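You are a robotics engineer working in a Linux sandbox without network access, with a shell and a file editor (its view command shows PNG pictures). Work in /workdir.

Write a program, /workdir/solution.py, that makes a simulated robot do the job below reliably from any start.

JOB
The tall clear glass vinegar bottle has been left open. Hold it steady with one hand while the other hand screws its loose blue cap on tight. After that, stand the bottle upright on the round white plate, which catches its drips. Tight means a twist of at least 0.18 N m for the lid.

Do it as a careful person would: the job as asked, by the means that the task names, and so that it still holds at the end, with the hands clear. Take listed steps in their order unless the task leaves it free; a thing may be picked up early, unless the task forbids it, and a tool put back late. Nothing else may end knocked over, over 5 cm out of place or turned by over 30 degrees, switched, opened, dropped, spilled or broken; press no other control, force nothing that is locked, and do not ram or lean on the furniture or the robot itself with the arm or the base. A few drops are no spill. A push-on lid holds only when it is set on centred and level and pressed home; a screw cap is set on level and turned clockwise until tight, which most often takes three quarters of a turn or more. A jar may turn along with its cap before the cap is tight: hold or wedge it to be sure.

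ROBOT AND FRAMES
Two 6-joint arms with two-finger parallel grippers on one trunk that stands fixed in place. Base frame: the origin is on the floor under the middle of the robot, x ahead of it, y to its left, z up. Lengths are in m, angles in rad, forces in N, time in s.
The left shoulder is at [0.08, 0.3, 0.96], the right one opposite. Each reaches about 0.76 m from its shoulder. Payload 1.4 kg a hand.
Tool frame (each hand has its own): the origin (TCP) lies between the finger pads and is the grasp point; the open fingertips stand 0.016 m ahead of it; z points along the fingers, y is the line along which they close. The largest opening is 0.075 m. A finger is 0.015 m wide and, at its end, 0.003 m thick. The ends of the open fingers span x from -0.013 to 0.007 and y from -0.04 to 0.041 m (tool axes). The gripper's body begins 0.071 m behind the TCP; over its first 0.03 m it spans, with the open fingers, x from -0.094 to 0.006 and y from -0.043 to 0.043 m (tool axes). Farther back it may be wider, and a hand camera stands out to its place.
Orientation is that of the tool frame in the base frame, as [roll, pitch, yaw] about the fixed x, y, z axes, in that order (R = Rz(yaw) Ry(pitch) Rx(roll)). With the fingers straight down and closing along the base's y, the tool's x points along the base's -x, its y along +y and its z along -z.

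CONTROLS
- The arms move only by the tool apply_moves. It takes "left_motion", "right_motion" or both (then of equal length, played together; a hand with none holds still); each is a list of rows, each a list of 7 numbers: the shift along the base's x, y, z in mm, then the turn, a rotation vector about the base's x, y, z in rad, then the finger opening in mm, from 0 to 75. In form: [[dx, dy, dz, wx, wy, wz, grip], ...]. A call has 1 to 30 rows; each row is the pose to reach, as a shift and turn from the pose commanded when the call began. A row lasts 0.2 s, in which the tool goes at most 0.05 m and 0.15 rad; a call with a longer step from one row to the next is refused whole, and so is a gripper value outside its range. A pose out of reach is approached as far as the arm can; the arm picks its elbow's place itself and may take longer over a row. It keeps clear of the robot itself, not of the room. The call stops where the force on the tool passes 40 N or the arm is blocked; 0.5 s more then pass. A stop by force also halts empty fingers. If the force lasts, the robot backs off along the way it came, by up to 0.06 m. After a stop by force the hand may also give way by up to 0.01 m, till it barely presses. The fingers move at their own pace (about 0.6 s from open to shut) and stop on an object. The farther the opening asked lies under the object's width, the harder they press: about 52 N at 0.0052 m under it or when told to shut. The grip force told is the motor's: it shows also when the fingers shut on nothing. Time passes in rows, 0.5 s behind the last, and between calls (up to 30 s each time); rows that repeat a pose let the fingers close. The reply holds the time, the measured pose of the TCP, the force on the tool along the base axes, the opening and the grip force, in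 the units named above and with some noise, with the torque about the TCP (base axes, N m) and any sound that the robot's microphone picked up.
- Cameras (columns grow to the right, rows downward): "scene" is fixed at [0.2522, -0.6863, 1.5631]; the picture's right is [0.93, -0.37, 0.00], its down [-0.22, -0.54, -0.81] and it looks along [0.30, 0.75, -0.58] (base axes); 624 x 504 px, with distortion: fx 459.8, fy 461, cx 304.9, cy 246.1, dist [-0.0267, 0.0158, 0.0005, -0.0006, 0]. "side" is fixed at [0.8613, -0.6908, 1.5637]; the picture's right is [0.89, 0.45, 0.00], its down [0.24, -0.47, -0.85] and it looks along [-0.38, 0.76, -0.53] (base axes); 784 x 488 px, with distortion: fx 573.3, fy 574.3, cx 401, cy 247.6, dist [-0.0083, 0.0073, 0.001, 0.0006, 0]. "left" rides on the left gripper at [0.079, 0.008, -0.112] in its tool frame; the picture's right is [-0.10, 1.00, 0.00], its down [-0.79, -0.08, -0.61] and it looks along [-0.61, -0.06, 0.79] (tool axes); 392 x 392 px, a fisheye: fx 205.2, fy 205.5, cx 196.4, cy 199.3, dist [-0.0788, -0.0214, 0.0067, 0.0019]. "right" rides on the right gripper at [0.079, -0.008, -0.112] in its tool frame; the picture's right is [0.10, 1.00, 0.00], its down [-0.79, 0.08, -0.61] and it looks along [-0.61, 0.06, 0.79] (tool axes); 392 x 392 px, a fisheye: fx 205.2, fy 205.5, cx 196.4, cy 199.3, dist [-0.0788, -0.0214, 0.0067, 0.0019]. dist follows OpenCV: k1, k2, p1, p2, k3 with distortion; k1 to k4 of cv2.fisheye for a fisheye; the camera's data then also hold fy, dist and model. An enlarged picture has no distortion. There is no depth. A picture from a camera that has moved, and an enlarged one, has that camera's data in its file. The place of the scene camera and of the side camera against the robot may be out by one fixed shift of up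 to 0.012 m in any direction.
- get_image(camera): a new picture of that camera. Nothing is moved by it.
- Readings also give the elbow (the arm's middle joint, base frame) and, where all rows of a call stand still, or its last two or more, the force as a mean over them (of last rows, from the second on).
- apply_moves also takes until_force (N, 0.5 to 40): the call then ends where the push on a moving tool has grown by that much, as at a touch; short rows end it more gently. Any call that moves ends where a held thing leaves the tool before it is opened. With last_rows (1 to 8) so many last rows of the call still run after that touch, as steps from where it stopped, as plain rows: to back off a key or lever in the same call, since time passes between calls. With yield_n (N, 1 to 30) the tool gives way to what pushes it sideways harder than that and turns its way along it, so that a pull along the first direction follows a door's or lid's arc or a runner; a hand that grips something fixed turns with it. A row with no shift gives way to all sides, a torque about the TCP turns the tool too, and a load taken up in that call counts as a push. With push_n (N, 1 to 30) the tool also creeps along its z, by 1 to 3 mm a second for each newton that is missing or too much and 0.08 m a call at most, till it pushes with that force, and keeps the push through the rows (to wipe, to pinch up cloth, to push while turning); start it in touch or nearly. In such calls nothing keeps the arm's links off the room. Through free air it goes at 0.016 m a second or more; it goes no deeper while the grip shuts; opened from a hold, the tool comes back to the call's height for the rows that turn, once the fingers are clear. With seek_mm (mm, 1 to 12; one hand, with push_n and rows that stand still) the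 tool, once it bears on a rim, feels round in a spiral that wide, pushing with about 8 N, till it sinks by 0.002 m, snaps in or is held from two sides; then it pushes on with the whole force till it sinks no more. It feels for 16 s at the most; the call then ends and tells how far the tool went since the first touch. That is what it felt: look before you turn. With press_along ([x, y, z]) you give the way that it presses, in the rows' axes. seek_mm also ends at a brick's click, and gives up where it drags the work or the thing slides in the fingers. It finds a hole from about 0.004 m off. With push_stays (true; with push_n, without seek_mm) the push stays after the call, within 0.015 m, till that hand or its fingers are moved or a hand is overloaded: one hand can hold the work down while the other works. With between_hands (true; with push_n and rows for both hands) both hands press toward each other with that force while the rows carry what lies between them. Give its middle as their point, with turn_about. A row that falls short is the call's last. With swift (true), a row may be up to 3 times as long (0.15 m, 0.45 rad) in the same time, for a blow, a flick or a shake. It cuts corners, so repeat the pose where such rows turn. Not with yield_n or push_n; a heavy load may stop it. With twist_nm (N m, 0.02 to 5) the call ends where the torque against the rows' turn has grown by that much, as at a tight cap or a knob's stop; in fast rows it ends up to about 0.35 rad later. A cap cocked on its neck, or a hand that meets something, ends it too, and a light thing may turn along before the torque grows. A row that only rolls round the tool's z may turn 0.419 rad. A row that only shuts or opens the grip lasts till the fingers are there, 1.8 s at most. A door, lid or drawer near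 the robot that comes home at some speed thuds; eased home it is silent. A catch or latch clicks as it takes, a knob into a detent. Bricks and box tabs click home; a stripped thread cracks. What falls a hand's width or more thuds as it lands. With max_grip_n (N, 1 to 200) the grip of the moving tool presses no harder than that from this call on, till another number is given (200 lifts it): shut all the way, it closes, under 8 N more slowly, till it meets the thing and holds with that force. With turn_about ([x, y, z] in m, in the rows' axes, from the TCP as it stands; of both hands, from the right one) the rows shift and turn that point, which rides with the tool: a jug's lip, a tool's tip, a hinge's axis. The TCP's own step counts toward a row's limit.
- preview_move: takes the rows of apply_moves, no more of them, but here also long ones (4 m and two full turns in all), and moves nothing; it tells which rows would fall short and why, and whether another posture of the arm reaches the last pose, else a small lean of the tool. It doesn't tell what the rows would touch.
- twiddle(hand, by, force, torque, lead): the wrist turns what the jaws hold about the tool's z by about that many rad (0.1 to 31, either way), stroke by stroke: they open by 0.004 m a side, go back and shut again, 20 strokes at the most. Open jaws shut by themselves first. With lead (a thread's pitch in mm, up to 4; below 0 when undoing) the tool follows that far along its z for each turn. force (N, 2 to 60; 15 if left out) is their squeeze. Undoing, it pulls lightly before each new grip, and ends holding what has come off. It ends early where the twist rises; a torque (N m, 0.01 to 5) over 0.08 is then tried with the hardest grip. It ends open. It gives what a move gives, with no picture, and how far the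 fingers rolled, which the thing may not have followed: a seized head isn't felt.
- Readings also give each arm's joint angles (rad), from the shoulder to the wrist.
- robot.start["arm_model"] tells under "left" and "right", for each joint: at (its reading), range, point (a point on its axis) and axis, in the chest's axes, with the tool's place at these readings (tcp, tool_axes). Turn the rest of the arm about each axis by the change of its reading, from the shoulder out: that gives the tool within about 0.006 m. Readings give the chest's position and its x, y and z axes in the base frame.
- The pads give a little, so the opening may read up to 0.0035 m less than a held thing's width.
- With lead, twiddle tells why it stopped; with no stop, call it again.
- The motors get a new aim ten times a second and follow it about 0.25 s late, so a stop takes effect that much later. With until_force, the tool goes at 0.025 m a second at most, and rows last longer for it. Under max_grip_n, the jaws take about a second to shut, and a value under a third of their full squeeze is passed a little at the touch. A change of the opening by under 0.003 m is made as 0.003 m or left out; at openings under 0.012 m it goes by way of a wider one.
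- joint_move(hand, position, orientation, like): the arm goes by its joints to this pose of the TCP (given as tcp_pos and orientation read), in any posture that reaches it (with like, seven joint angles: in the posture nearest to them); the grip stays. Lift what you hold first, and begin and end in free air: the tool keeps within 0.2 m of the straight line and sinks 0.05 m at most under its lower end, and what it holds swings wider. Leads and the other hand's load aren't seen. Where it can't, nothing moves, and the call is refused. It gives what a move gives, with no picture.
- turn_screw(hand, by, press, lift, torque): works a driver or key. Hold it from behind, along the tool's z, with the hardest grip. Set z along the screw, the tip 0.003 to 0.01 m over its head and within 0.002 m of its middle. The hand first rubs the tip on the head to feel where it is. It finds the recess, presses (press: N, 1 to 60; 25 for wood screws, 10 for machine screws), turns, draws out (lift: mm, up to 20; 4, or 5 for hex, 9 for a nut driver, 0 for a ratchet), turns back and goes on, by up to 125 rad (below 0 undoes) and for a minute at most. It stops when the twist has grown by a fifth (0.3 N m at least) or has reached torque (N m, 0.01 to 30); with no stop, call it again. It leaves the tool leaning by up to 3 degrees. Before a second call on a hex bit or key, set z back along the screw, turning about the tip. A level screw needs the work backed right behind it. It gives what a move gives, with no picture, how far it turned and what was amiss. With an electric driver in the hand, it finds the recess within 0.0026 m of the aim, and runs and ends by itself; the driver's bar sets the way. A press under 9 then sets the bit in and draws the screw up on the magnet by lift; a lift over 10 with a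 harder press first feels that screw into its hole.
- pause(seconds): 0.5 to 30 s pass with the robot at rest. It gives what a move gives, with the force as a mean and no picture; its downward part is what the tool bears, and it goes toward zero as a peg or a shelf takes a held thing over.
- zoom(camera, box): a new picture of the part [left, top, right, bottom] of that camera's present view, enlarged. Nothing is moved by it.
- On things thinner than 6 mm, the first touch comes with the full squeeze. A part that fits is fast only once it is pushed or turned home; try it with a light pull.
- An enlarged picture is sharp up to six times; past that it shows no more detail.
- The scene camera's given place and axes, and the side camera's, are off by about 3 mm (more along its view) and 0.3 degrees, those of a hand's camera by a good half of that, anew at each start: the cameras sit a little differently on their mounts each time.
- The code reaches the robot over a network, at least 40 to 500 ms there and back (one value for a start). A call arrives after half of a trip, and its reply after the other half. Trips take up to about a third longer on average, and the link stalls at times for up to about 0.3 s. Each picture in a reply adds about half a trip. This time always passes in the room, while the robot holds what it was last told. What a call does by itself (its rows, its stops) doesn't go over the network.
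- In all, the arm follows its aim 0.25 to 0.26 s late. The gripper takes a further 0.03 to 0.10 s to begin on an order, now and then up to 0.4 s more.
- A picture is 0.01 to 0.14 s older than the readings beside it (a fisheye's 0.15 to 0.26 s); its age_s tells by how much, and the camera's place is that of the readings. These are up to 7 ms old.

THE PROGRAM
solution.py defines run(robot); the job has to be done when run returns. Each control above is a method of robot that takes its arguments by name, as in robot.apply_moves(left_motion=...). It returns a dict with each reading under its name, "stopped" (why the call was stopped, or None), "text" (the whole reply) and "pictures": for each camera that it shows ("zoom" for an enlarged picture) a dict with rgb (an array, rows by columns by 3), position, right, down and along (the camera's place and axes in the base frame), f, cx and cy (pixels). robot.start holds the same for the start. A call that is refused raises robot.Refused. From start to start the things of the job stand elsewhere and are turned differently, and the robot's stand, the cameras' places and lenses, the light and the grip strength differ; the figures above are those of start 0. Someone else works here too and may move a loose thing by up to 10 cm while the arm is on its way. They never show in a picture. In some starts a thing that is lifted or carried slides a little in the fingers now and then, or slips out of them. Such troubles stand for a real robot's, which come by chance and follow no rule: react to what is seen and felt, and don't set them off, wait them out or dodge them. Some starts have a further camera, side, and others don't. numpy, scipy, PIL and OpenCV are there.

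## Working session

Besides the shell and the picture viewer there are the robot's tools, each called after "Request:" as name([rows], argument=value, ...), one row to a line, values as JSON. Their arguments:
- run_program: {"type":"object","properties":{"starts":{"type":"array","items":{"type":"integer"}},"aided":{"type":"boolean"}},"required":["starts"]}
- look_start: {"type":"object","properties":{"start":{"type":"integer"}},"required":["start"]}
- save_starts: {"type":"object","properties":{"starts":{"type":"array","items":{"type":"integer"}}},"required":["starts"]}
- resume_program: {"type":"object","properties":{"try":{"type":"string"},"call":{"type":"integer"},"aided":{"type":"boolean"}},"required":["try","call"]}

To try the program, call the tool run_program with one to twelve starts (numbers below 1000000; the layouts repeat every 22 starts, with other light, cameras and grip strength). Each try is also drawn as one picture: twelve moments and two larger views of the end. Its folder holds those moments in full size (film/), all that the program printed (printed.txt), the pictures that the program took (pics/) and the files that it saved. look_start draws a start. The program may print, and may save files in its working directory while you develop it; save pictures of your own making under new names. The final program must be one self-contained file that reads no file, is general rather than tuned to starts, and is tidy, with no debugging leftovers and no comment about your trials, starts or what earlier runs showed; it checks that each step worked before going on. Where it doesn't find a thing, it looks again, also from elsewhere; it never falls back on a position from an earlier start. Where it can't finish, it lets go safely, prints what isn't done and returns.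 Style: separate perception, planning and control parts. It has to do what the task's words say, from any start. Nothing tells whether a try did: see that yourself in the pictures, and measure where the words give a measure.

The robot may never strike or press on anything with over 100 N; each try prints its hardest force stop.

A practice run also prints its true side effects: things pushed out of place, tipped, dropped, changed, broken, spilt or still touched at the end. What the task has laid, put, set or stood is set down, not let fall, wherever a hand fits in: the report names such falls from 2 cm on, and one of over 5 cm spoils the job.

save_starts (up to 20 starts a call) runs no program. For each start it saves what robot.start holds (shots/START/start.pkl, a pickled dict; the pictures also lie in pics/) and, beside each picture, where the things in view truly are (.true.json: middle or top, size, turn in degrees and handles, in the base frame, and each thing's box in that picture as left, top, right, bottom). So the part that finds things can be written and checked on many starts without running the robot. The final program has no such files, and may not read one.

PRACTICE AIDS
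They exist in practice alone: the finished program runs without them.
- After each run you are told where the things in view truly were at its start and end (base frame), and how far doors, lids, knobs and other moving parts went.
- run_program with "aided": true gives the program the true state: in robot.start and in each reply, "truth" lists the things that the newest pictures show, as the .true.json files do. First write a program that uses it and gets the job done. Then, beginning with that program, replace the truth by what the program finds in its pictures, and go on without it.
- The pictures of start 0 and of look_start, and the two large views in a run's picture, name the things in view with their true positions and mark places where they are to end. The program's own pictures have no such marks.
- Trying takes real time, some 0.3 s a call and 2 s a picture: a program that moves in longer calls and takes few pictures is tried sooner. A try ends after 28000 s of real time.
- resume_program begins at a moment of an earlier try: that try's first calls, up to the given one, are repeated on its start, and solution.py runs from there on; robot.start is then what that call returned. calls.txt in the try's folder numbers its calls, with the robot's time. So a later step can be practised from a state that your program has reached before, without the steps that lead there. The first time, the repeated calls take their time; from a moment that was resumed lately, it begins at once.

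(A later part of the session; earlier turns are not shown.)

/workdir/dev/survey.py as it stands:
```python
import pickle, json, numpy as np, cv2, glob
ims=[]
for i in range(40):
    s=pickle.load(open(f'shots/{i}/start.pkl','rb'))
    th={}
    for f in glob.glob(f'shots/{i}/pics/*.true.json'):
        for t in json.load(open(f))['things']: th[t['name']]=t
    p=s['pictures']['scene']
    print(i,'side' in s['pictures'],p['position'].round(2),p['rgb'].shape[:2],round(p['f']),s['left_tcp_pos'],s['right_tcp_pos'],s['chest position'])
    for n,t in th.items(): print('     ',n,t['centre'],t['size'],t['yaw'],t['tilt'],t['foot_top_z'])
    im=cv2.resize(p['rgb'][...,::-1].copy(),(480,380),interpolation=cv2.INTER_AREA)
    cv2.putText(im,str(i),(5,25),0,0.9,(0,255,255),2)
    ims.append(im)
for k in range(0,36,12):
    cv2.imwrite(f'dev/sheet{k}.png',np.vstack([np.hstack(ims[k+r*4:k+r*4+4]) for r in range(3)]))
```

```bash
cd /workdir; sed -i "s/print('     ',n,t\['centre'\].*/print('     ',n,t.get('centre'),t.get('size'),t.get('yaw'),t.get('foot_top_z'), '' if 'size' in t else t)/" dev/survey.py; python3 dev/survey.py | tail -n +36
```

```text
8 True [ 1.09 -0.46  1.64] (504, 624) 667 [0.4006, 0.2985, 0.8885] [0.3976, -0.2976, 0.8843] [0.0001, 0.0001, 0.9599]
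      vinegar bottle [0.621, -0.055, 1.026] [0.066, 0.066, 0.233] 164.0 [0.91, 1.143] 
      side plate [0.619, 0.154, 0.92] [0.2, 0.197, 0.02] -23.0 [0.91, 0.93] 
      lid [0.64, -0.13, 0.919] [0.032, 0.032, 0.018] -90.0 [0.91, 0.928] 
      pan cupboard door [0.565, 0.129, 0.51] None None None {'name': 'pan cupboard door', 'centre': [0.565, 0.129, 0.51], 'handles': [[0.518, -0.108, 0.747]], 'moves': 'turns', 'axis': [0.0, 0.0, -1.0], 'pivot': [0.556, 0.404, 0.509], 'now': 0.0, 'shut_open': [0.0, 108.0], 'box': [8, 102, 254, 277]}
9 True [ 0.16 -0.5   1.72] (504, 624) 490 [0.3973, 0.299, 0.8852] [0.398, -0.2984, 0.8843] [-0.0003, -0.0001, 0.9599]
      vinegar bottle [0.624, -0.102, 1.026] [0.066, 0.066, 0.233] 12.0 [0.91, 1.143] 
      side plate [0.678, 0.186, 0.92] [0.2, 0.197, 0.02] -159.0 [0.91, 0.93] 
      lid [0.69, -0.18, 0.919] [0.032, 0.032, 0.018] -90.0 [0.91, 0.928] 
10 True [0.07 0.78 2.06] (504, 624) 667 [0.3981, 0.3018, 0.8852] [0.3974, -0.3028, 0.8845] [-0.0, -0.0001, 0.96]
      vinegar bottle [0.544, 0.077, 1.026] [0.066, 0.066, 0.233] 63.0 [0.91, 1.143] 
      side plate [0.575, 0.285, 0.92] [0.2, 0.197, 0.02] -127.0 [0.91, 0.93] 
      lid [0.59, -0.13, 0.919] [0.032, 0.032, 0.018] -90.0 [0.91, 0.928] 
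      sink plug [0.79, -0.15, 0.924] [0.076, 0.076, 0.028] -90.0 [0.91, 0.938] 
      pan cupboard door [0.515, 0.129, 0.51] None None None {'name': 'pan cupboard door', 'centre': [0.515, 0.129, 0.51], 'handles': [[0.468, -0.108, 0.747]], 'moves': 'turns', 'axis': [0.0, 0.0, -1.0], 'pivot': [0.506, 0.404, 0.509], 'now': 0.0, 'shut_open': [0.0, 108.0], 'box': [8, 112, 255, 271]}
      dish cloth [0.837, 0.305, 0.916] None None None {'name': 'dish cloth', 'centre': [0.837, 0.305, 0.916], 'corners': [[0.891, 0.205, 0.913], [0.893, 0.406, 0.913], [0.784, 0.404, 0.913], [0.782, 0.204, 0.913]], 'top_z': 0.922, 'own_corners': [[0.782, 0.204, 0.913], [0.786, 0.204, 0.919], [0.788, 0.404, 0.919], [0.784, 0.404, 0.913]], 'lies_open': 0.52, 'box': [255, 339, 263, 348]}
11 True [ 0.11 -0.74  1.99] (504, 624) 667 [0.398, 0.3007, 0.8848] [0.3983, -0.2971, 0.8844] [-0.0, -0.0001, 0.9601]
      vinegar bottle [0.655, -0.024, 1.026] [0.066, 0.066, 0.233] -34.0 [0.91, 1.143] 
      side plate [0.618, 0.216, 0.92] [0.2, 0.197, 0.02] 166.0 [0.91, 0.93] 
      lid [0.64, -0.18, 0.919] [0.032, 0.032, 0.018] -90.0 [0.91, 0.928] 
12 True [0.18 0.66 1.72] (504, 624) 505 [0.3963, 0.2996, 0.8871] [0.3991, -0.3016, 0.8848] [0.0, -0.0002, 0.96]
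      vinegar bottle [0.629, -0.02, 1.026] [0.066, 0.066, 0.233] -119.0 [0.91, 1.143] 
      side plate [0.645, 0.31, 0.92] [0.2, 0.197, 0.02] -106.0 [0.91, 0.93] 
      lid [0.64, -0.13, 0.919] [0.032, 0.032, 0.018] -90.0 [0.91, 0.928] 
      pan cupboard door [0.565, 0.129, 0.51] None None None {'name': 'pan cupboard door', 'centre': [0.565, 0.129, 0.51], 'handles': [[0.518, -0.108, 0.747]], 'moves': 'turns', 'axis': [0.0, 0.0, -1.0], 'pivot': [0.556, 0.404, 0.509], 'now': 0.0, 'shut_open': [0.0, 108.0], 'box': [23, 115, 255, 288]}
13 True [0.13 0.37 1.82] (504, 624) 602 [0.3984, 0.3024, 0.8848] [0.3969, -0.2995, 0.8842] [-0.0001, -0.0001, 0.96]
      vinegar bottle [0.596, -0.078, 1.026] [0.066, 0.066, 0.233] -115.0 [0.91, 1.143] 
      side plate [0.57, 0.206, 0.92] [0.2, 0.197, 0.02] -74.0 [0.91, 0.93] 
      lid [0.59, -0.23, 0.919] [0.032, 0.032, 0.018] -90.0 [0.91, 0.928] 
      sink plug [0.79, -0.25, 0.924] [0.076, 0.076, 0.028] -90.0 [0.91, 0.938] 
      tea towel [0.781, 0.37, 0.697] None None None {'name': 'tea towel', 'centre': [0.781, 0.37, 0.697], 'corners': [[0.934, 0.359, 0.789], [0.936, 0.38, 0.785], [0.633, 0.38, 0.631], [0.624, 0.357, 0.652]], 'top_z': 0.809, 'own_corners': [[0.626, 0.359, 0.583], [0.921, 0.359, 0.576], [0.928, 0.379, 0.593], [0.634, 0.379, 0.588]], 'lies_open': 0.06, 'box': [221, 190, 243, 264]}
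14 True [ 0.4  -0.71  1.58] (504, 624) 667 [0.3971, 0.2974, 0.8855] [0.3984, -0.2996, 0.8845] [-0.0001, -0.0001, 0.96]
      vinegar bottle [0.51, -0.033, 1.026] [0.066, 0.066, 0.233] -167.0 [0.91, 1.143] 
      side plate [0.578, 0.192, 0.92] [0.2, 0.197, 0.02] -80.0 [0.91, 0.93] 
      lid [0.59, -0.13, 0.919] [0.032, 0.032, 0.018] -90.0 [0.91, 0.928] 
      sink plug [0.79, -0.15, 0.924] [0.076, 0.076, 0.028] -90.0 [0.91, 0.938] 
      pan cupboard door [0.515, 0.129, 0.51] None None None {'name': 'pan cupboard door', 'centre': [0.515, 0.129, 0.51], 'handles': [[0.468, -0.108, 0.747]], 'moves': 'turns', 'axis': [0.0, 0.0, -1.0], 'pivot': [0.506, 0.404, 0.509], 'now': 0.0, 'shut_open': [0.0, 108.0], 'box': [12, 110, 272, 251]}
      dish cloth [0.837, 0.305, 0.916] None None None {'name': 'dish cloth', 'centre': [0.837, 0.305, 0.916], 'corners': [[0.891, 0.205, 0.913], [0.893, 0.406, 0.913], [0.784, 0.404, 0.913], [0.782, 0.204, 0.913]], 'top_z': 0.922, 'own_corners': [[0.782, 0.204, 0.913], [0.786, 0.204, 0.919], [0.788, 0.404, 0.919], [0.784, 0.404, 0.913]], 'lies_open': 0.52, 'box': [250, 335, 260, 346]}
15 True [0.24 0.6  1.73] (504, 624) 465 [0.3977, 0.3027, 0.8849] [0.3959, -0.3009, 0.8844] [-0.0002, 0.0, 0.9601]
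      vinegar bottle [0.681, -0.096, 1.026] [0.066, 0.066, 0.233] -156.0 [0.91, 1.143] 
      side plate [0.621, 0.22, 0.92] [0.2, 0.197, 0.02] -146.0 [0.91, 0.93] 
      lid [0.64, -0.18, 0.919] [0.032, 0.032, 0.018] -90.0 [0.91, 0.928] 
16 True [ 0.2  -0.49  1.74] (504, 624) 505 [0.3983, 0.303, 0.8854] [0.3982, -0.2973, 0.8843] [-0.0001, -0.0001, 0.96]
      vinegar bottle [0.639, -0.049, 1.026] [0.066, 0.066, 0.233] -89.0 [0.91, 1.143] 
      side plate [0.657, 0.135, 0.92] [0.2, 0.197, 0.02] 177.0 [0.91, 0.93] 
      lid [0.69, -0.18, 0.919] [0.032, 0.032, 0.018] -90.0 [0.91, 0.928] 
17 True [0.92 0.71 1.64] (504, 624) 607 [0.3961, 0.298, 0.8866] [0.3988, -0.3009, 0.8844] [0.0001, -0.0, 0.96]
      vinegar bottle [0.734, 0.002, 1.026] [0.066, 0.066, 0.233] -153.0 [0.91, 1.143] 
      side plate [0.626, 0.25, 0.92] [0.2, 0.197, 0.02] 55.0 [0.91, 0.93] 
      lid [0.64, -0.18, 0.919] [0.032, 0.032, 0.018] -90.0 [0.91, 0.928] 
18 True [ 0.12 -0.86  1.87] (504, 624) 667 [0.3975, 0.3, 0.8851] [0.3982, -0.2976, 0.8843] [0.0, -0.0, 0.96]
      vinegar bottle [0.713, -0.062, 1.026] [0.066, 0.066, 0.233] -73.0 [0.91, 1.143] 
      side plate [0.635, 0.167, 0.92] [0.2, 0.197, 0.02] 94.0 [0.91, 0.93] 
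      lid [0.64, -0.18, 0.919] [0.032, 0.032, 0.018] -90.0 [0.91, 0.928] 
19 True [ 0.8  -0.54  1.82] (504, 624) 667 [0.3961, 0.3026, 0.8872] [0.398, -0.3007, 0.8844] [0.0001, 0.0, 0.9602]
      vinegar bottle [0.702, -0.039, 1.026] [0.066, 0.066, 0.233] -13.0 [0.91, 1.143] 
      side plate [0.683, 0.228, 0.92] [0.2, 0.197, 0.02] 131.0 [0.91, 0.93] 
      lid [0.69, -0.13, 0.919] [0.032, 0.032, 0.018] -90.0 [0.91, 0.928] 
20 True [0.22 0.42 1.82] (504, 624) 643 [0.3937, 0.3007, 0.8898] [0.3977, -0.3001, 0.8845] [0.0, 0.0, 0.9599]
      vinegar bottle [0.602, -0.077, 1.026] [0.066, 0.066, 0.233] -101.0 [0.91, 1.143] 
      side plate [0.588, 0.129, 0.92] [0.2, 0.197, 0.02] -24.0 [0.91, 0.93] 
      lid [0.59, -0.23, 0.919] [0.032, 0.032, 0.018] -90.0 [0.91, 0.928] 
      sink plug [0.79, -0.25, 0.924] [0.076, 0.076, 0.028] -90.0 [0.91, 0.938] 
      tea towel [0.781, 0.37, 0.697] None None None {'name': 'tea towel', 'centre': [0.781, 0.37, 0.697], 'corners': [[0.934, 0.359, 0.789], [0.936, 0.38, 0.785], [0.633, 0.38, 0.631], [0.624, 0.357, 0.652]], 'top_z': 0.809, 'own_corners': [[0.626, 0.359, 0.583], [0.921, 0.359, 0.576], [0.928, 0.379, 0.593], [0.634, 0.379, 0.588]], 'lies_open': 0.06, 'box': [220, 191, 247, 266]}
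21 True [0.7  0.71 1.73] (504, 624) 498 [0.3984, 0.2998, 0.8853] [0.3972, -0.3011, 0.8844] [-0.0, -0.0001, 0.9601]
      vinegar bottle [0.628, -0.092, 1.026] [0.066, 0.066, 0.233] -161.0 [0.91, 1.143] 
      side plate [0.688, 0.252, 0.92] [0.2, 0.197, 0.02] -104.0 [0.91, 0.93] 
      lid [0.69, -0.18, 0.919] [0.032, 0.032, 0.018] -90.0 [0.91, 0.928] 
22 True [ 0.33 -0.6   1.72] (504, 624) 667 [0.398, 0.2996, 0.8851] [0.3975, -0.3002, 0.8843] [0.0002, -0.0001, 0.96]
      vinegar bottle [0.607, -0.009, 1.026] [0.066, 0.066, 0.233] -33.0 [0.91, 1.143] 
      side plate [0.63, 0.262, 0.92] [0.2, 0.197, 0.02] 33.0 [0.91, 0.93] 
      lid [0.64, -0.18, 0.919] [0.032, 0.032, 0.018] -90.0 [0.91, 0.928] 
23 True [ 0.13 -0.61  2.1 ] (504, 624) 667 [0.3987, 0.2993, 0.8849] [0.399, -0.2999, 0.8849] [-0.0, 0.0, 0.9601]
      vinegar bottle [0.685, -0.051, 1.026] [0.066, 0.066, 0.233] 15.0 [0.91, 1.143] 
      side plate [0.689, 0.167, 0.92] [0.2, 0.197, 0.02] 27.0 [0.91, 0.93] 
      lid [0.69, -0.18, 0.919] [0.032, 0.032, 0.018] -90.0 [0.91, 0.928] 
24 True [ 0.22 -0.5   1.76] (504, 624) 514 [0.3974, 0.2978, 0.8852] [0.3955, -0.3005, 0.8845] [0.0001, -0.0, 0.96]
      vinegar bottle [0.572, -0.11, 1.026] [0.066, 0.066, 0.233] 64.0 [0.91, 1.143] 
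      side plate [0.631, 0.134, 0.92] [0.2, 0.197, 0.02] -40.0 [0.91, 0.93] 
      lid [0.64, -0.23, 0.919] [0.032, 0.032, 0.018] -90.0 [0.91, 0.928] 
      sink plug [0.84, -0.25, 0.924] [0.076, 0.076, 0.028] -90.0 [0.91, 0.938] 
25 True [0.06 0.57 1.55] (504, 624) 458 [0.398, 0.2986, 0.8843] [0.3966, -0.2972, 0.8841] [-0.0, 0.0001, 0.9601]
      vinegar bottle [0.598, -0.043, 1.026] [0.066, 0.066, 0.233] -158.0 [0.91, 1.143] 
      side plate [0.658, 0.151, 0.92] [0.2, 0.197, 0.02] 168.0 [0.91, 0.93] 
      lid [0.64, -0.18, 0.919] [0.032, 0.032, 0.018] -90.0 [0.91, 0.928] 
26 True [ 0.09 -0.53  1.64] (504, 624) 490 [0.398, 0.3025, 0.8858] [0.398, -0.2992, 0.8845] [-0.0002, 0.0001, 0.96]
      vinegar bottle [0.613, -0.085, 1.026] [0.066, 0.066, 0.233] 76.0 [0.91, 1.143] 
      side plate [0.631, 0.21, 0.92] [0.2, 0.197, 0.02] 40.0 [0.91, 0.93] 
      lid [0.64, -0.23, 0.919] [0.032, 0.032, 0.018] -90.0 [0.91, 0.928] 
      sink plug [0.84, -0.25, 0.924] [0.076, 0.076, 0.028] -90.0 [0.91, 0.938] 
27 True [ 0.04 -0.89  1.78] (504, 624) 667 [0.3968, 0.3027, 0.8857] [0.398, -0.3, 0.8846] [-0.0001, -0.0, 0.9602]
      vinegar bottle [0.655, -0.065, 1.026] [0.066, 0.066, 0.233] -96.0 [0.91, 1.143] 
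      side plate [0.637, 0.167, 0.92] [0.2, 0.197, 0.02] -167.0 [0.91, 0.93] 
      lid [0.64, -0.18, 0.919] [0.032, 0.032, 0.018] -90.0 [0.91, 0.928] 
28 True [1.15 0.39 1.7 ] (504, 624) 626 [0.3975, 0.2995, 0.885] [0.398, -0.2996, 0.8842] [0.0002, 0.0001, 0.9601]
      vinegar bottle [0.65, -0.084, 1.026] [0.066, 0.066, 0.233] 48.0 [0.91, 1.143] 
      side plate [0.689, 0.128, 0.92] [0.2, 0.197, 0.02] -177.0 [0.91, 0.93] 
      lid [0.69, -0.18, 0.919] [0.032, 0.032, 0.018] -90.0 [0.91, 0.928] 
29 True [0.25 0.41 1.86] (504, 624) 582 [0.3978, 0.297, 0.885] [0.3975, -0.3006, 0.8844] [-0.0001, 0.0002, 0.9601]
      vinegar bottle [0.635, -0.072, 1.026] [0.066, 0.066, 0.233] -110.0 [0.91, 1.143] 
      side plate [0.678, 0.232, 0.92] [0.2, 0.197, 0.02] 5.0 [0.91, 0.93] 
      lid [0.64, -0.23, 0.919] [0.032, 0.032, 0.018] -90.0 [0.91, 0.928] 
      sink plug [0.84, -0.25, 0.924] [0.076, 0.076, 0.028] -90.0 [0.91, 0.938] 
30 True [ 1.01 -0.37  1.78] (504, 624) 667 [0.4004, 0.2997, 0.8951] [0.3973, -0.3001, 0.8844] [0.0001, 0.0001, 0.9599]
      vinegar bottle [0.621, -0.055, 1.026] [0.066, 0.066, 0.233] 164.0 [0.91, 1.143] 
      side plate [0.619, 0.154, 0.92] [0.2, 0.197, 0.02] -23.0 [0.91, 0.93] 
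      lid [0.64, -0.13, 0.919] [0.032, 0.032, 0.018] -90.0 [0.91, 0.928] 
31 True [0.95 0.4  1.84] (504, 624) 600 [0.3973, 0.2972, 0.8859] [0.3979, -0.3001, 0.8847] [0.0001, -0.0, 0.9599]
      vinegar bottle [0.624, -0.102, 1.026] [0.066, 0.066, 0.233] 12.0 [0.91, 1.143] 
      side plate [0.678, 0.186, 0.92] [0.2, 0.197, 0.02] -159.0 [0.91, 0.93] 
      lid [0.69, -0.18, 0.919] [0.032, 0.032, 0.018] -90.0 [0.91, 0.928] 
32 True [-0.17  0.75  1.93] (504, 624) 667 [0.3979, 0.3018, 0.8852] [0.3973, -0.2997, 0.8845] [-0.0001, 0.0, 0.96]
      vinegar bottle [0.544, 0.077, 1.026] [0.066, 0.066, 0.233] 63.0 [0.91, 1.143] 
      side plate [0.575, 0.285, 0.92] [0.2, 0.197, 0.02] -127.0 [0.91, 0.93] 
      lid [0.59, -0.13, 0.919] [0.032, 0.032, 0.018] -90.0 [0.91, 0.928] 
      sink plug [0.79, -0.15, 0.924] [0.076, 0.076, 0.028] -90.0 [0.91, 0.938] 
      pan cupboard door [0.515, 0.129, 0.51] None None None {'name': 'pan cupboard door', 'centre': [0.515, 0.129, 0.51], 'handles': [[0.468, -0.108, 0.747]], 'moves': 'turns', 'axis': [0.0, 0.0, -1.0], 'pivot': [0.506, 0.404, 0.509], 'now': 0.0, 'shut_open': [0.0, 108.0], 'box': [10, 114, 260, 270]}
      dish cloth [0.837, 0.305, 0.916] None None None {'name': 'dish cloth', 'centre': [0.837, 0.305, 0.916], 'corners': [[0.891, 0.205, 0.913], [0.893, 0.406, 0.913], [0.784, 0.404, 0.913], [0.782, 0.204, 0.913]], 'top_z': 0.922, 'own_corners': [[0.782, 0.204, 0.913], [0.786, 0.204, 0.919], [0.788, 0.404, 0.919], [0.784, 0.404, 0.913]], 'lies_open': 0.52, 'box': [246, 335, 262, 347]}
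33 True [ 0.46 -0.64  1.7 ] (504, 624) 667 [0.3977, 0.2981, 0.8855] [0.3982, -0.2972, 0.8844] [-0.0, -0.0002, 0.9601]
      vinegar bottle [0.655, -0.024, 1.026] [0.066, 0.066, 0.233] -34.0 [0.91, 1.143] 
      side plate [0.618, 0.216, 0.92] [0.2, 0.197, 0.02] 166.0 [0.91, 0.93] 
      lid [0.64, -0.18, 0.919] [0.032, 0.032, 0.018] -90.0 [0.91, 0.928] 
34 True [0.21 0.59 1.8 ] (504, 624) 514 [0.3962, 0.3009, 0.8872] [0.3988, -0.2998, 0.8846] [-0.0, 0.0001, 0.9601]
      vinegar bottle [0.629, -0.02, 1.026] [0.066, 0.066, 0.233] -119.0 [0.91, 1.143] 
      side plate [0.645, 0.31, 0.92] [0.2, 0.197, 0.02] -106.0 [0.91, 0.93] 
      lid [0.64, -0.13, 0.919] [0.032, 0.032, 0.018] -90.0 [0.91, 0.928] 
      pan cupboard door [0.565, 0.129, 0.51] None None None {'name': 'pan cupboard door', 'centre': [0.565, 0.129, 0.51], 'handles': [[0.518, -0.108, 0.747]], 'moves': 'turns', 'axis': [0.0, 0.0, -1.0], 'pivot': [0.556, 0.404, 0.509], 'now': 0.0, 'shut_open': [0.0, 108.0], 'box': [23, 114, 252, 282]}
35 True [0.06 0.6  1.59] (504, 624) 470 [0.3965, 0.2992, 0.8855] [0.3969, -0.2993, 0.8847] [0.0001, -0.0, 0.9599]
      vinegar bottle [0.596, -0.078, 1.026] [0.066, 0.066, 0.233] -115.0 [0.91, 1.143] 
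      side plate [0.57, 0.206, 0.92] [0.2, 0.197, 0.02] -74.0 [0.91, 0.93] 
      lid [0.59, -0.23, 0.919] [0.032, 0.032, 0.018] -90.0 [0.91, 0.928] 
      sink plug [0.79, -0.25, 0.924] [0.076, 0.076, 0.028] -90.0 [0.91, 0.938] 
      tea towel [0.781, 0.37, 0.697] None None None {'name': 'tea towel', 'centre': [0.781, 0.37, 0.697], 'corners': [[0.934, 0.359, 0.789], [0.936, 0.38, 0.785], [0.633, 0.38, 0.631], [0.624, 0.357, 0.652]], 'top_z': 0.809, 'own_corners': [[0.626, 0.359, 0.583], [0.921, 0.359, 0.576], [0.928, 0.379, 0.593], [0.634, 0.379, 0.588]], 'lies_open': 0.06, 'box': [225, 191, 249, 265]}
36 True [ 0.12 -0.5   1.72] (504, 624) 509 [0.3969, 0.2995, 0.885] [0.3983, -0.3022, 0.885] [-0.0001, -0.0001, 0.9601]
      vinegar bottle [0.51, -0.033, 1.026] [0.066, 0.066, 0.233] -167.0 [0.91, 1.143] 
      side plate [0.578, 0.192, 0.92] [0.2, 0.197, 0.02] -80.0 [0.91, 0.93] 
      lid [0.59, -0.13, 0.919] [0.032, 0.032, 0.018] -90.0 [0.91, 0.928] 
      sink plug [0.79, -0.15, 0.924] [0.076, 0.076, 0.028] -90.0 [0.91, 0.938] 
      pan cupboard door [0.515, 0.129, 0.51] None None None {'name': 'pan cupboard door', 'centre': [0.515, 0.129, 0.51], 'handles': [[0.468, -0.108, 0.747]], 'moves': 'turns', 'axis': [0.0, 0.0, -1.0], 'pivot': [0.506, 0.404, 0.509], 'now': 0.0, 'shut_open': [0.0, 108.0], 'box': [11, 110, 268, 252]}
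      dish cloth [0.837, 0.305, 0.916] None None None {'name': 'dish cloth', 'centre': [0.837, 0.305, 0.916], 'corners': [[0.891, 0.205, 0.913], [0.893, 0.406, 0.913], [0.784, 0.404, 0.913], [0.782, 0.204, 0.913]], 'top_z': 0.922, 'own_corners': [[0.782, 0.204, 0.913], [0.786, 0.204, 0.919], [0.788, 0.404, 0.919], [0.784, 0.404, 0.913]], 'lies_open': 0.52, 'box': [249, 335, 258, 345]}
37 True [0.19 0.5  1.79] (504, 624) 470 [0.3973, 0.3011, 0.8845] [0.3961, -0.301, 0.8844] [0.0001, -0.0, 0.9599]
      vinegar bottle [0.681, -0.096, 1.026] [0.066, 0.066, 0.233] -156.0 [0.91, 1.143] 
      side plate [0.621, 0.22, 0.92] [0.2, 0.197, 0.02] -146.0 [0.91, 0.93] 
      lid [0.64, -0.18, 0.919] [0.032, 0.032, 0.018] -90.0 [0.91, 0.928] 
38 True [ 0.1  -0.78  1.94] (504, 624) 667 [0.3983, 0.2989, 0.8854] [0.3982, -0.2999, 0.8844] [-0.0, -0.0, 0.9598]
      vinegar bottle [0.639, -0.049, 1.026] [0.066, 0.066, 0.233] -89.0 [0.91, 1.143] 
      side plate [0.657, 0.135, 0.92] [0.2, 0.197, 0.02] 177.0 [0.91, 0.93] 
      lid [0.69, -0.18, 0.919] [0.032, 0.032, 0.018] -90.0 [0.91, 0.928] 
39 True [0.91 0.7  1.66] (504, 624) 608 [0.3962, 0.3025, 0.8862] [0.3989, -0.301, 0.8845] [0.0001, 0.0, 0.9602]
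      vinegar bottle [0.734, 0.002, 1.026] [0.066, 0.066, 0.233] -153.0 [0.91, 1.143] 
      side plate [0.626, 0.25, 0.92] [0.2, 0.197, 0.02] 55.0 [0.91, 0.93] 
      lid [0.64, -0.18, 0.919] [0.032, 0.032, 0.018] -90.0 [0.91, 0.928] 
```

View /workdir/dev/sheet0.png

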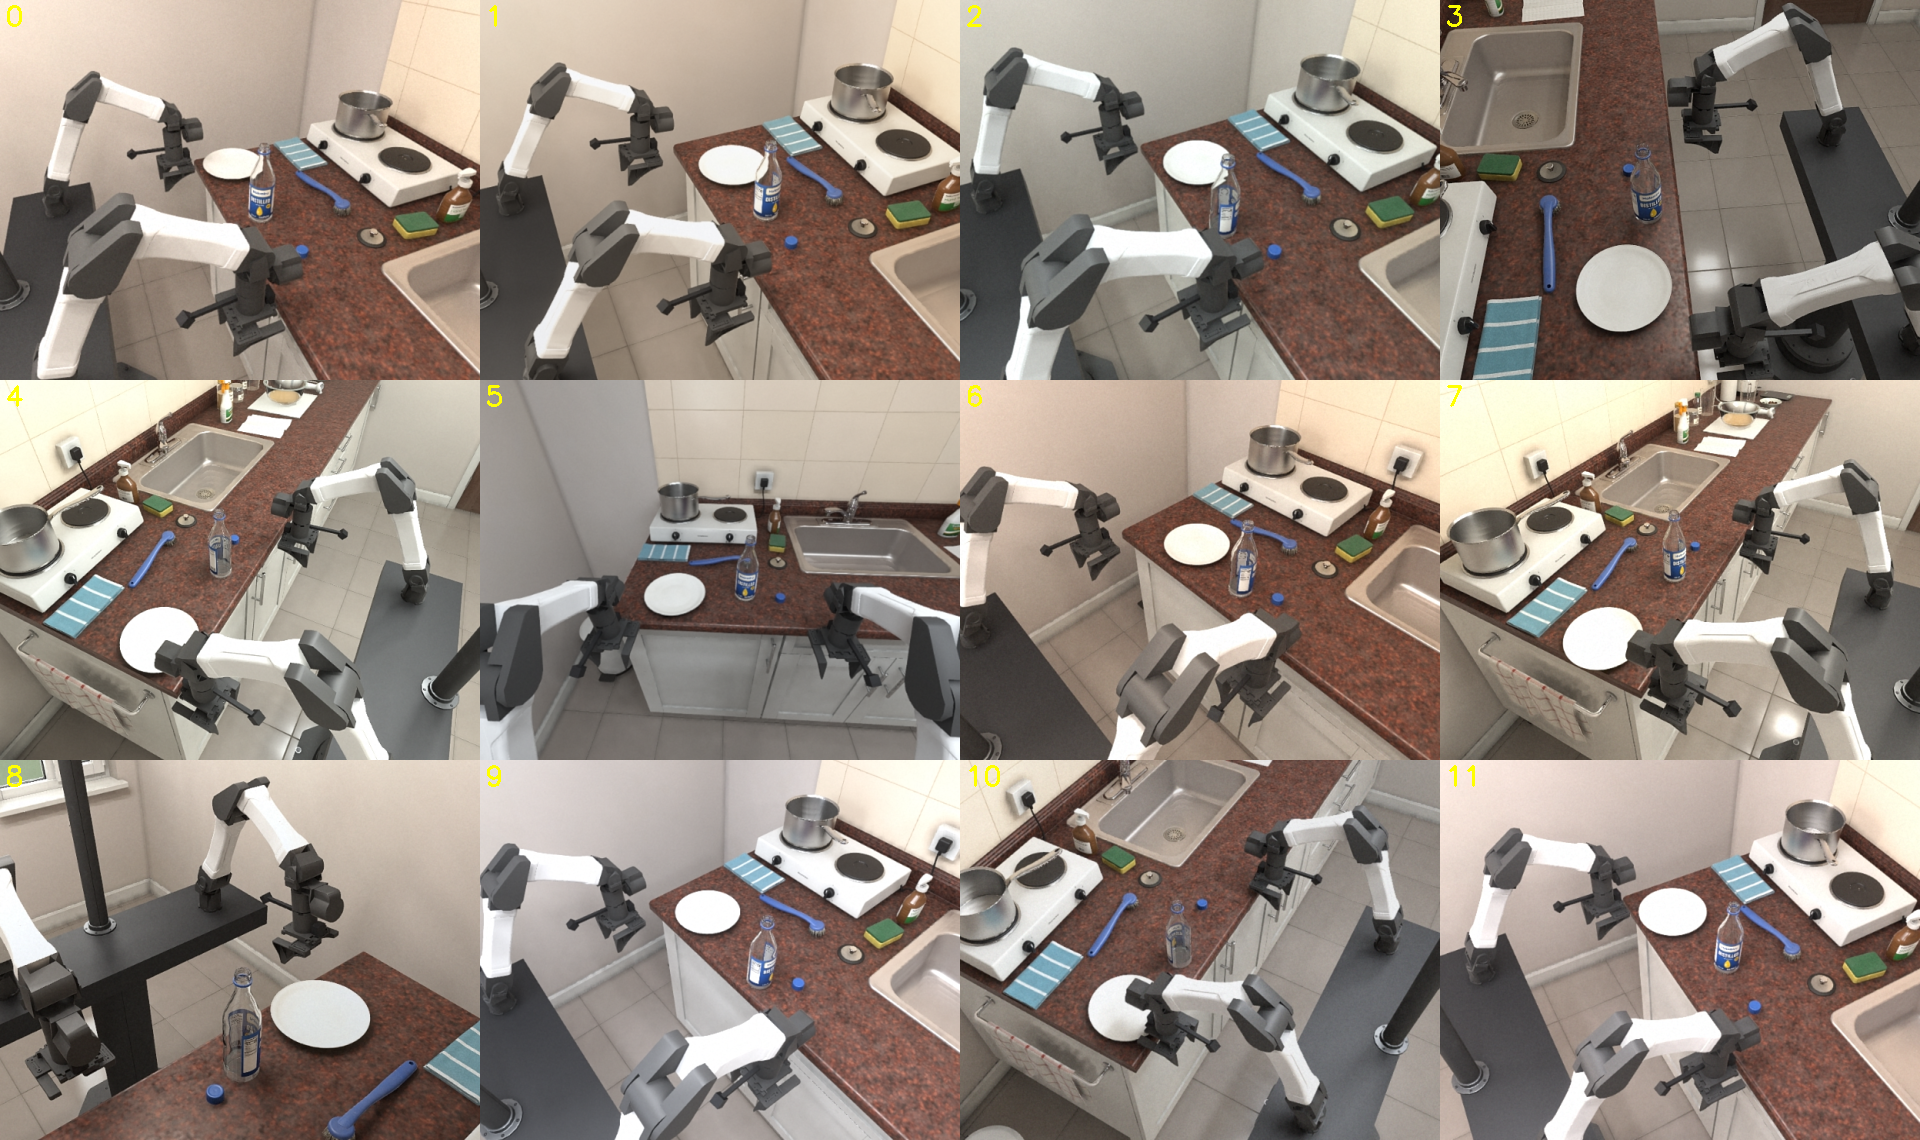

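View /workdir/dev/sheet12.png

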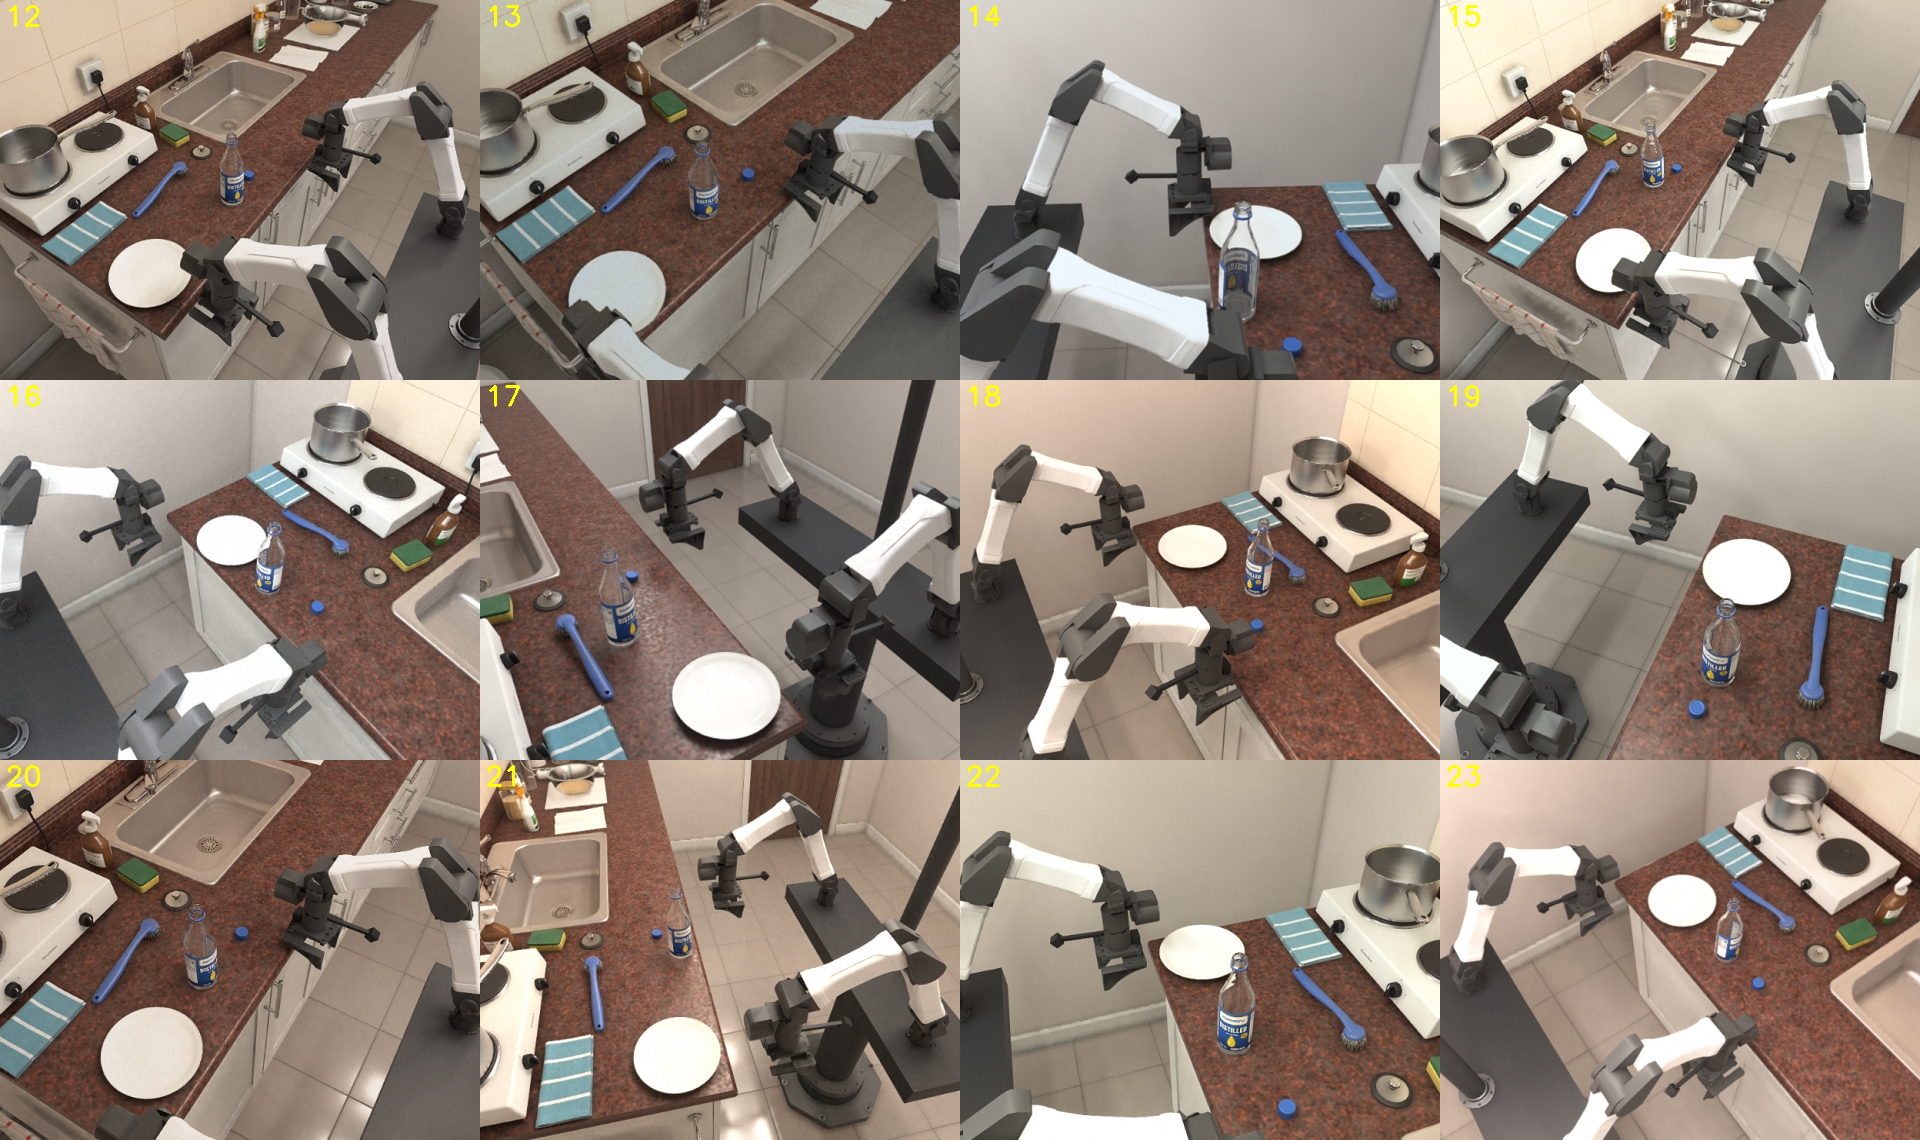

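```bash
cd /workdir; cat > solution.py <<'E'
import numpy as np, cv2, pickle
def run(robot):
    def show(r):
        print({k:v for k,v in r.items() if k not in('pictures','text','arm_model','truth')}); print(r['text']); print(list(r.get('pictures',{})))
    print([m for m in dir(robot) if not m.startswith('_')])
    r=robot.zoom(camera='side',box=[390,215,510,375]); show(r)
    print({k:(v if k!='rgb' else v.shape) for k,v in r['pictures']['zoom'].items()})
    robot.zoom(camera='side',box=[420,215,485,280])
    robot.zoom(camera='side',box=[390,395,450,455])
    robot.zoom(camera='side',box=[360,130,500,270])
    robot.zoom(camera='scene',box=[215,310,405,490])
    r=robot.zoom(camera='right',box=[130,130,270,270])
    print({k:(v if k!='rgb' else v.shape) for k,v in r['pictures']['zoom'].items()})
    rows=[[0,0,20*(i+1),0,0,0,75] for i in range(8)]
    r=robot.apply_moves(left_motion=rows,right_motion=rows); show(r)
    r=robot.preview_move(right_motion=[[240,120,-120,0,0,0,75]]); show(r)
    r=robot.get_image(camera='right'); print(r['text'])
    r=robot.pause(seconds=0.5); print(r['text'])
E
```

```text
(no output)
```

Request:
run_program(starts=[0], aided=true)

```text
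start 0: the program ran to its end; ended at 6 s after 10 calls; force stops 0; side effects: none; picture: runs/003_start0/film.png
truly, at the start (base frame, m): vinegar bottle middle [0.607, -0.009, 1.026], turned -33.0 degrees; side plate middle [0.63, 0.262, 0.92], turned 33.0 degrees; lid middle [0.64, -0.18, 0.919], turned -90.0 degrees
truly, at the end (base frame, m): vinegar bottle middle [0.607, -0.009, 1.026], turned -33.0 degrees; side plate middle [0.63, 0.262, 0.92], turned 33.0 degrees; lid middle [0.64, -0.18, 0.919], turned -90.0 degrees
ool's z of": [2.094, -2.094], "right joints allow a turn about the tool's z of": [2.094, -2.094], 'chest position': [-0.0, 0.0, 0.9601], 'chest axes': [[1.0, 0.0, 0.0], [0.0, 1.0, 0.0], [0.0, 0.0, 1.0]]}
clock: 4.1
left_tcp_pos: [0.3967, 0.3006, 1.0099]
left_orientation: [3.138, 0.009, 3.136]
left_ft_force: [-4.9, -0.1, -2.3]
left_moment: [-0.01, -0.03, 0.01]
left_gripper_width: 0.0749
left_gripper_force: 0.0
left_joint angles: [0.0, 0.436, 0.0, 1.169, 1.525, 1.574, -0.005]
left_elbow: [0.191, 0.3, 1.199]
left hand out of reach, approached as far as the arm can: row 7 (row 7: joint 4 at its end (1 is at the shoulder); short by 0.015 m and 0.0 rad)
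right_tcp_pos: [0.3965, -0.304, 1.0097]
right_orientation: [-3.134, 0.006, 3.14]
right_ft_force: [-3.3, 0.1, -2.1]
right_moment: [0.01, -0.06, 0.01]
right_gripper_width: 0.0749
right_gripper_force: 0.0
right_joint angles: [-0.007, 0.44, 0.0, 1.166, 1.531, 1.578, -0.005]
right_elbow: [0.1921, -0.3011, 1.1989]
right hand out of reach, approached as far as the arm can: row 7 (row 7: joint 4 at its end (1 is at the shoulder); short by 0.015 m and 0.0 rad)
left joints allow a turn about the tool's z of: [2.094, -2.094]
right joints allow a turn about the tool's z of: [2.094, -2.094]
chest position: [-0.0, 0.0, 0.9601]
chest axes: [[1.0, 0.0, 0.0], [0.0, 1.0, 0.0], [0.0, 0.0, 1.0]]
[]
{'stopped': None, 'right hand would fall short': 'row 1 (row 1: joint 4 at its end (1 is at the shoulder); short by 0.245 m and 0.0 rad; no clear posture reaches the last pose from here)'}
right hand would fall short: row 1 (row 1: joint 4 at its end (1 is at the shoulder); short by 0.245 m and 0.0 rad; no clear posture reaches the last pose from here)
[]
taken
clock: 5.9
left_tcp_pos: [0.3968, 0.3004, 1.01]
left_orientation: [3.138, 0.011, 3.136]
left_ft_force: [-2.3, 0.3, -0.8]
left_mean force: [-2.28, 0.12, -1.52]
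left_moment: [0.0, -0.04, 0.04]
left_gripper_width: 0.0749
left_gripper_force: 0.0
left_joint angles: [0.002, 0.436, 0.0, 1.169, 1.525, 1.574, -0.005]
left_elbow: [0.191, 0.3, 1.199]
right_tcp_pos: [0.3966, -0.304, 1.0098]
right_orientation: [-3.134, 0.006, 3.14]
right_ft_force: [-3.9, -0.1, -2.7]
right_mean force: [-3.96, 0.0, -2.17]
right_moment: [0.01, -0.04, -0.01]
right_gripper_width: 0.0749
right_gripper_force: 0.1
right_joint angles: [-0.007, 0.44, 0.0, 1.166, 1.531, 1.578, -0.005]
right_elbow: [0.1921, -0.3011, 1.1989]
chest position: [-0.0, 0.0, 0.9601]
chest axes: [[1.0, 0.0, 0.0], [0.0, 1.0, 0.0], [0.0, 0.0, 1.0]]
```

```bash
cd /workdir; ls runs/003_start0 runs/003_start0/*/; head -c 1500 runs/003_start0/printed.txt; echo; grep -n "rgb" runs/003_start0/printed.txt | cut -c1-500; cat runs/003_start0/calls.txt | cut -c1-200; python3 -c "
import cv2,glob,numpy as np
fs=sorted(glob.glob('runs/003_start0/pics/*zoom*.png'))
ims=[cv2.imread(f) for f in fs]; print([i.shape for i in ims])
ims=[cv2.resize(i,(int(i.shape[1]*520/i.shape[0]),520),interpolation=cv2.INTER_AREA) for i in ims]
r1=np.hstack(ims[:3]); r2=np.hstack(ims[3:]); w=max(r1.shape[1],r2.shape[1])
cv2.imwrite('dev/z.png',np.vstack([np.pad(r,((0,0),(0,w-r.shape[1]),(0,0))) for r in (r1,r2)]))
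"
```

```text
runs/003_start0:
calls.txt
film
film.png
pics
printed.txt
solution.py

runs/003_start0/film/:
00_0s.png
01_0s.png
02_0s.png
03_6s.png
04_6s.png
05_6s.png
06_6s.png
07_6s.png
08_6s.png
09_6s.png
10_6s.png
11_6s.png

runs/003_start0/pics/:
000_left.json
000_left.png
000_right.json
000_right.png
000_scene.json
000_scene.png
000_side.json
000_side.png
001_zoom.json
001_zoom.png
002_zoom.json
002_zoom.png
003_zoom.json
003_zoom.png
004_zoom.json
004_zoom.png
005_zoom.json
005_zoom.png
006_zoom.json
006_zoom.png
009_right.json
009_right.png
['Refused', 'start']
{'stopped': None, '3.06 times; it has an f, cx and cy of its own': ''}
3.06 times; it has an f, cx and cy of its own
['zoom']
{'position': array([ 0.8613, -0.6908,  1.5637]), 'right': array([0.8923, 0.4515, 0.    ]), 'down': array([ 0.2393, -0.473 , -0.8479]), 'along': array([-0.3828,  0.7566, -0.5301]), 'f': 1753.2, 'cx': 242.1, 'cy': 99.5, 'age_s': 0.108, 'rgb': (488, 784, 3)}
{'position': array([ 0.3176, -0.3104,  0.9973]), 'right': array([-0.0972,  0.9953, -0.0058]), 'down': array([0.7853, 0.0802, 0.6139]), 'along': array([ 0.6114,  0.0551, -0.7894]), 'f': 514.4, 'cx': 184.6, 'cy': 193.5, 'age_s': 0.228, 'rgb': (392, 392, 3)}
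{'stopped': None, 'clock': 4.1, 'left_tcp_pos': [0.3967, 0.3006, 1.0099], 'left_orientation': [3.138, 0.009, 3.136], 'left_ft_force': [-4.9, -0.1, -2.3], 'left_moment': [-0.01, -0.03, 0.01], 'left_gripper_width': 0.0749, 'left_gripper_force': 0.0, 'left_joint angles': [0.0, 0.436, 0.0, 1.169, 1.525, 1.574, -0.005], 'left_elbow': [0.191, 0.3, 1.199], 'left hand out of reach, approached as far as the arm can': 'row 7 (row 7: joint 4 at its end (1 is at the shoulder); short by 0.015 m and 0.0 rad)', 'right_tcp_pos': [0.3965, -0.304, 1.0097], 'right_orientation': [-3.134, 0.006, 3.14], 'right_ft_force': [-3.3, 0.1, -2.1], 'right_moment': [0.01, -0.06, 0.01], 'right_gripper_width': 0.0749, 'right_gripper_force': 0.0, 'right_joint angles': [-0.007, 0.44, 0.0, 1.166, 1.531, 1.578, -0.005], 'right_elbow': [0.1921, -0.3011, 1.1989], 'righ
5:{'position': array([ 0.8613, -0.6908,  1.5637]), 'right': array([0.8923, 0.4515, 0.    ]), 'down': array([ 0.2393, -0.473 , -0.8479]), 'along': array([-0.3828,  0.7566, -0.5301]), 'f': 1753.2, 'cx': 242.1, 'cy': 99.5, 'age_s': 0.108, 'rgb': (488, 784, 3)}
6:{'position': array([ 0.3176, -0.3104,  0.9973]), 'right': array([-0.0972,  0.9953, -0.0058]), 'down': array([0.7853, 0.0802, 0.6139]), 'along': array([ 0.6114,  0.0551, -0.7894]), 'f': 514.4, 'cx': 184.6, 'cy': 193.5, 'age_s': 0.228, 'rgb': (392, 392, 3)}
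1 0.1 s zoom
2 0.5 s zoom
3 0.8 s zoom
4 1.2 s zoom
5 1.5 s zoom
6 1.9 s zoom
7 4.1 s apply_moves
8 4.3 s preview_move
9 4.6 s get_image
10 5.9 s pause
[(488, 784, 3), (488, 784, 3), (488, 784, 3), (488, 784, 3), (503, 624, 3), (392, 392, 3)]
```

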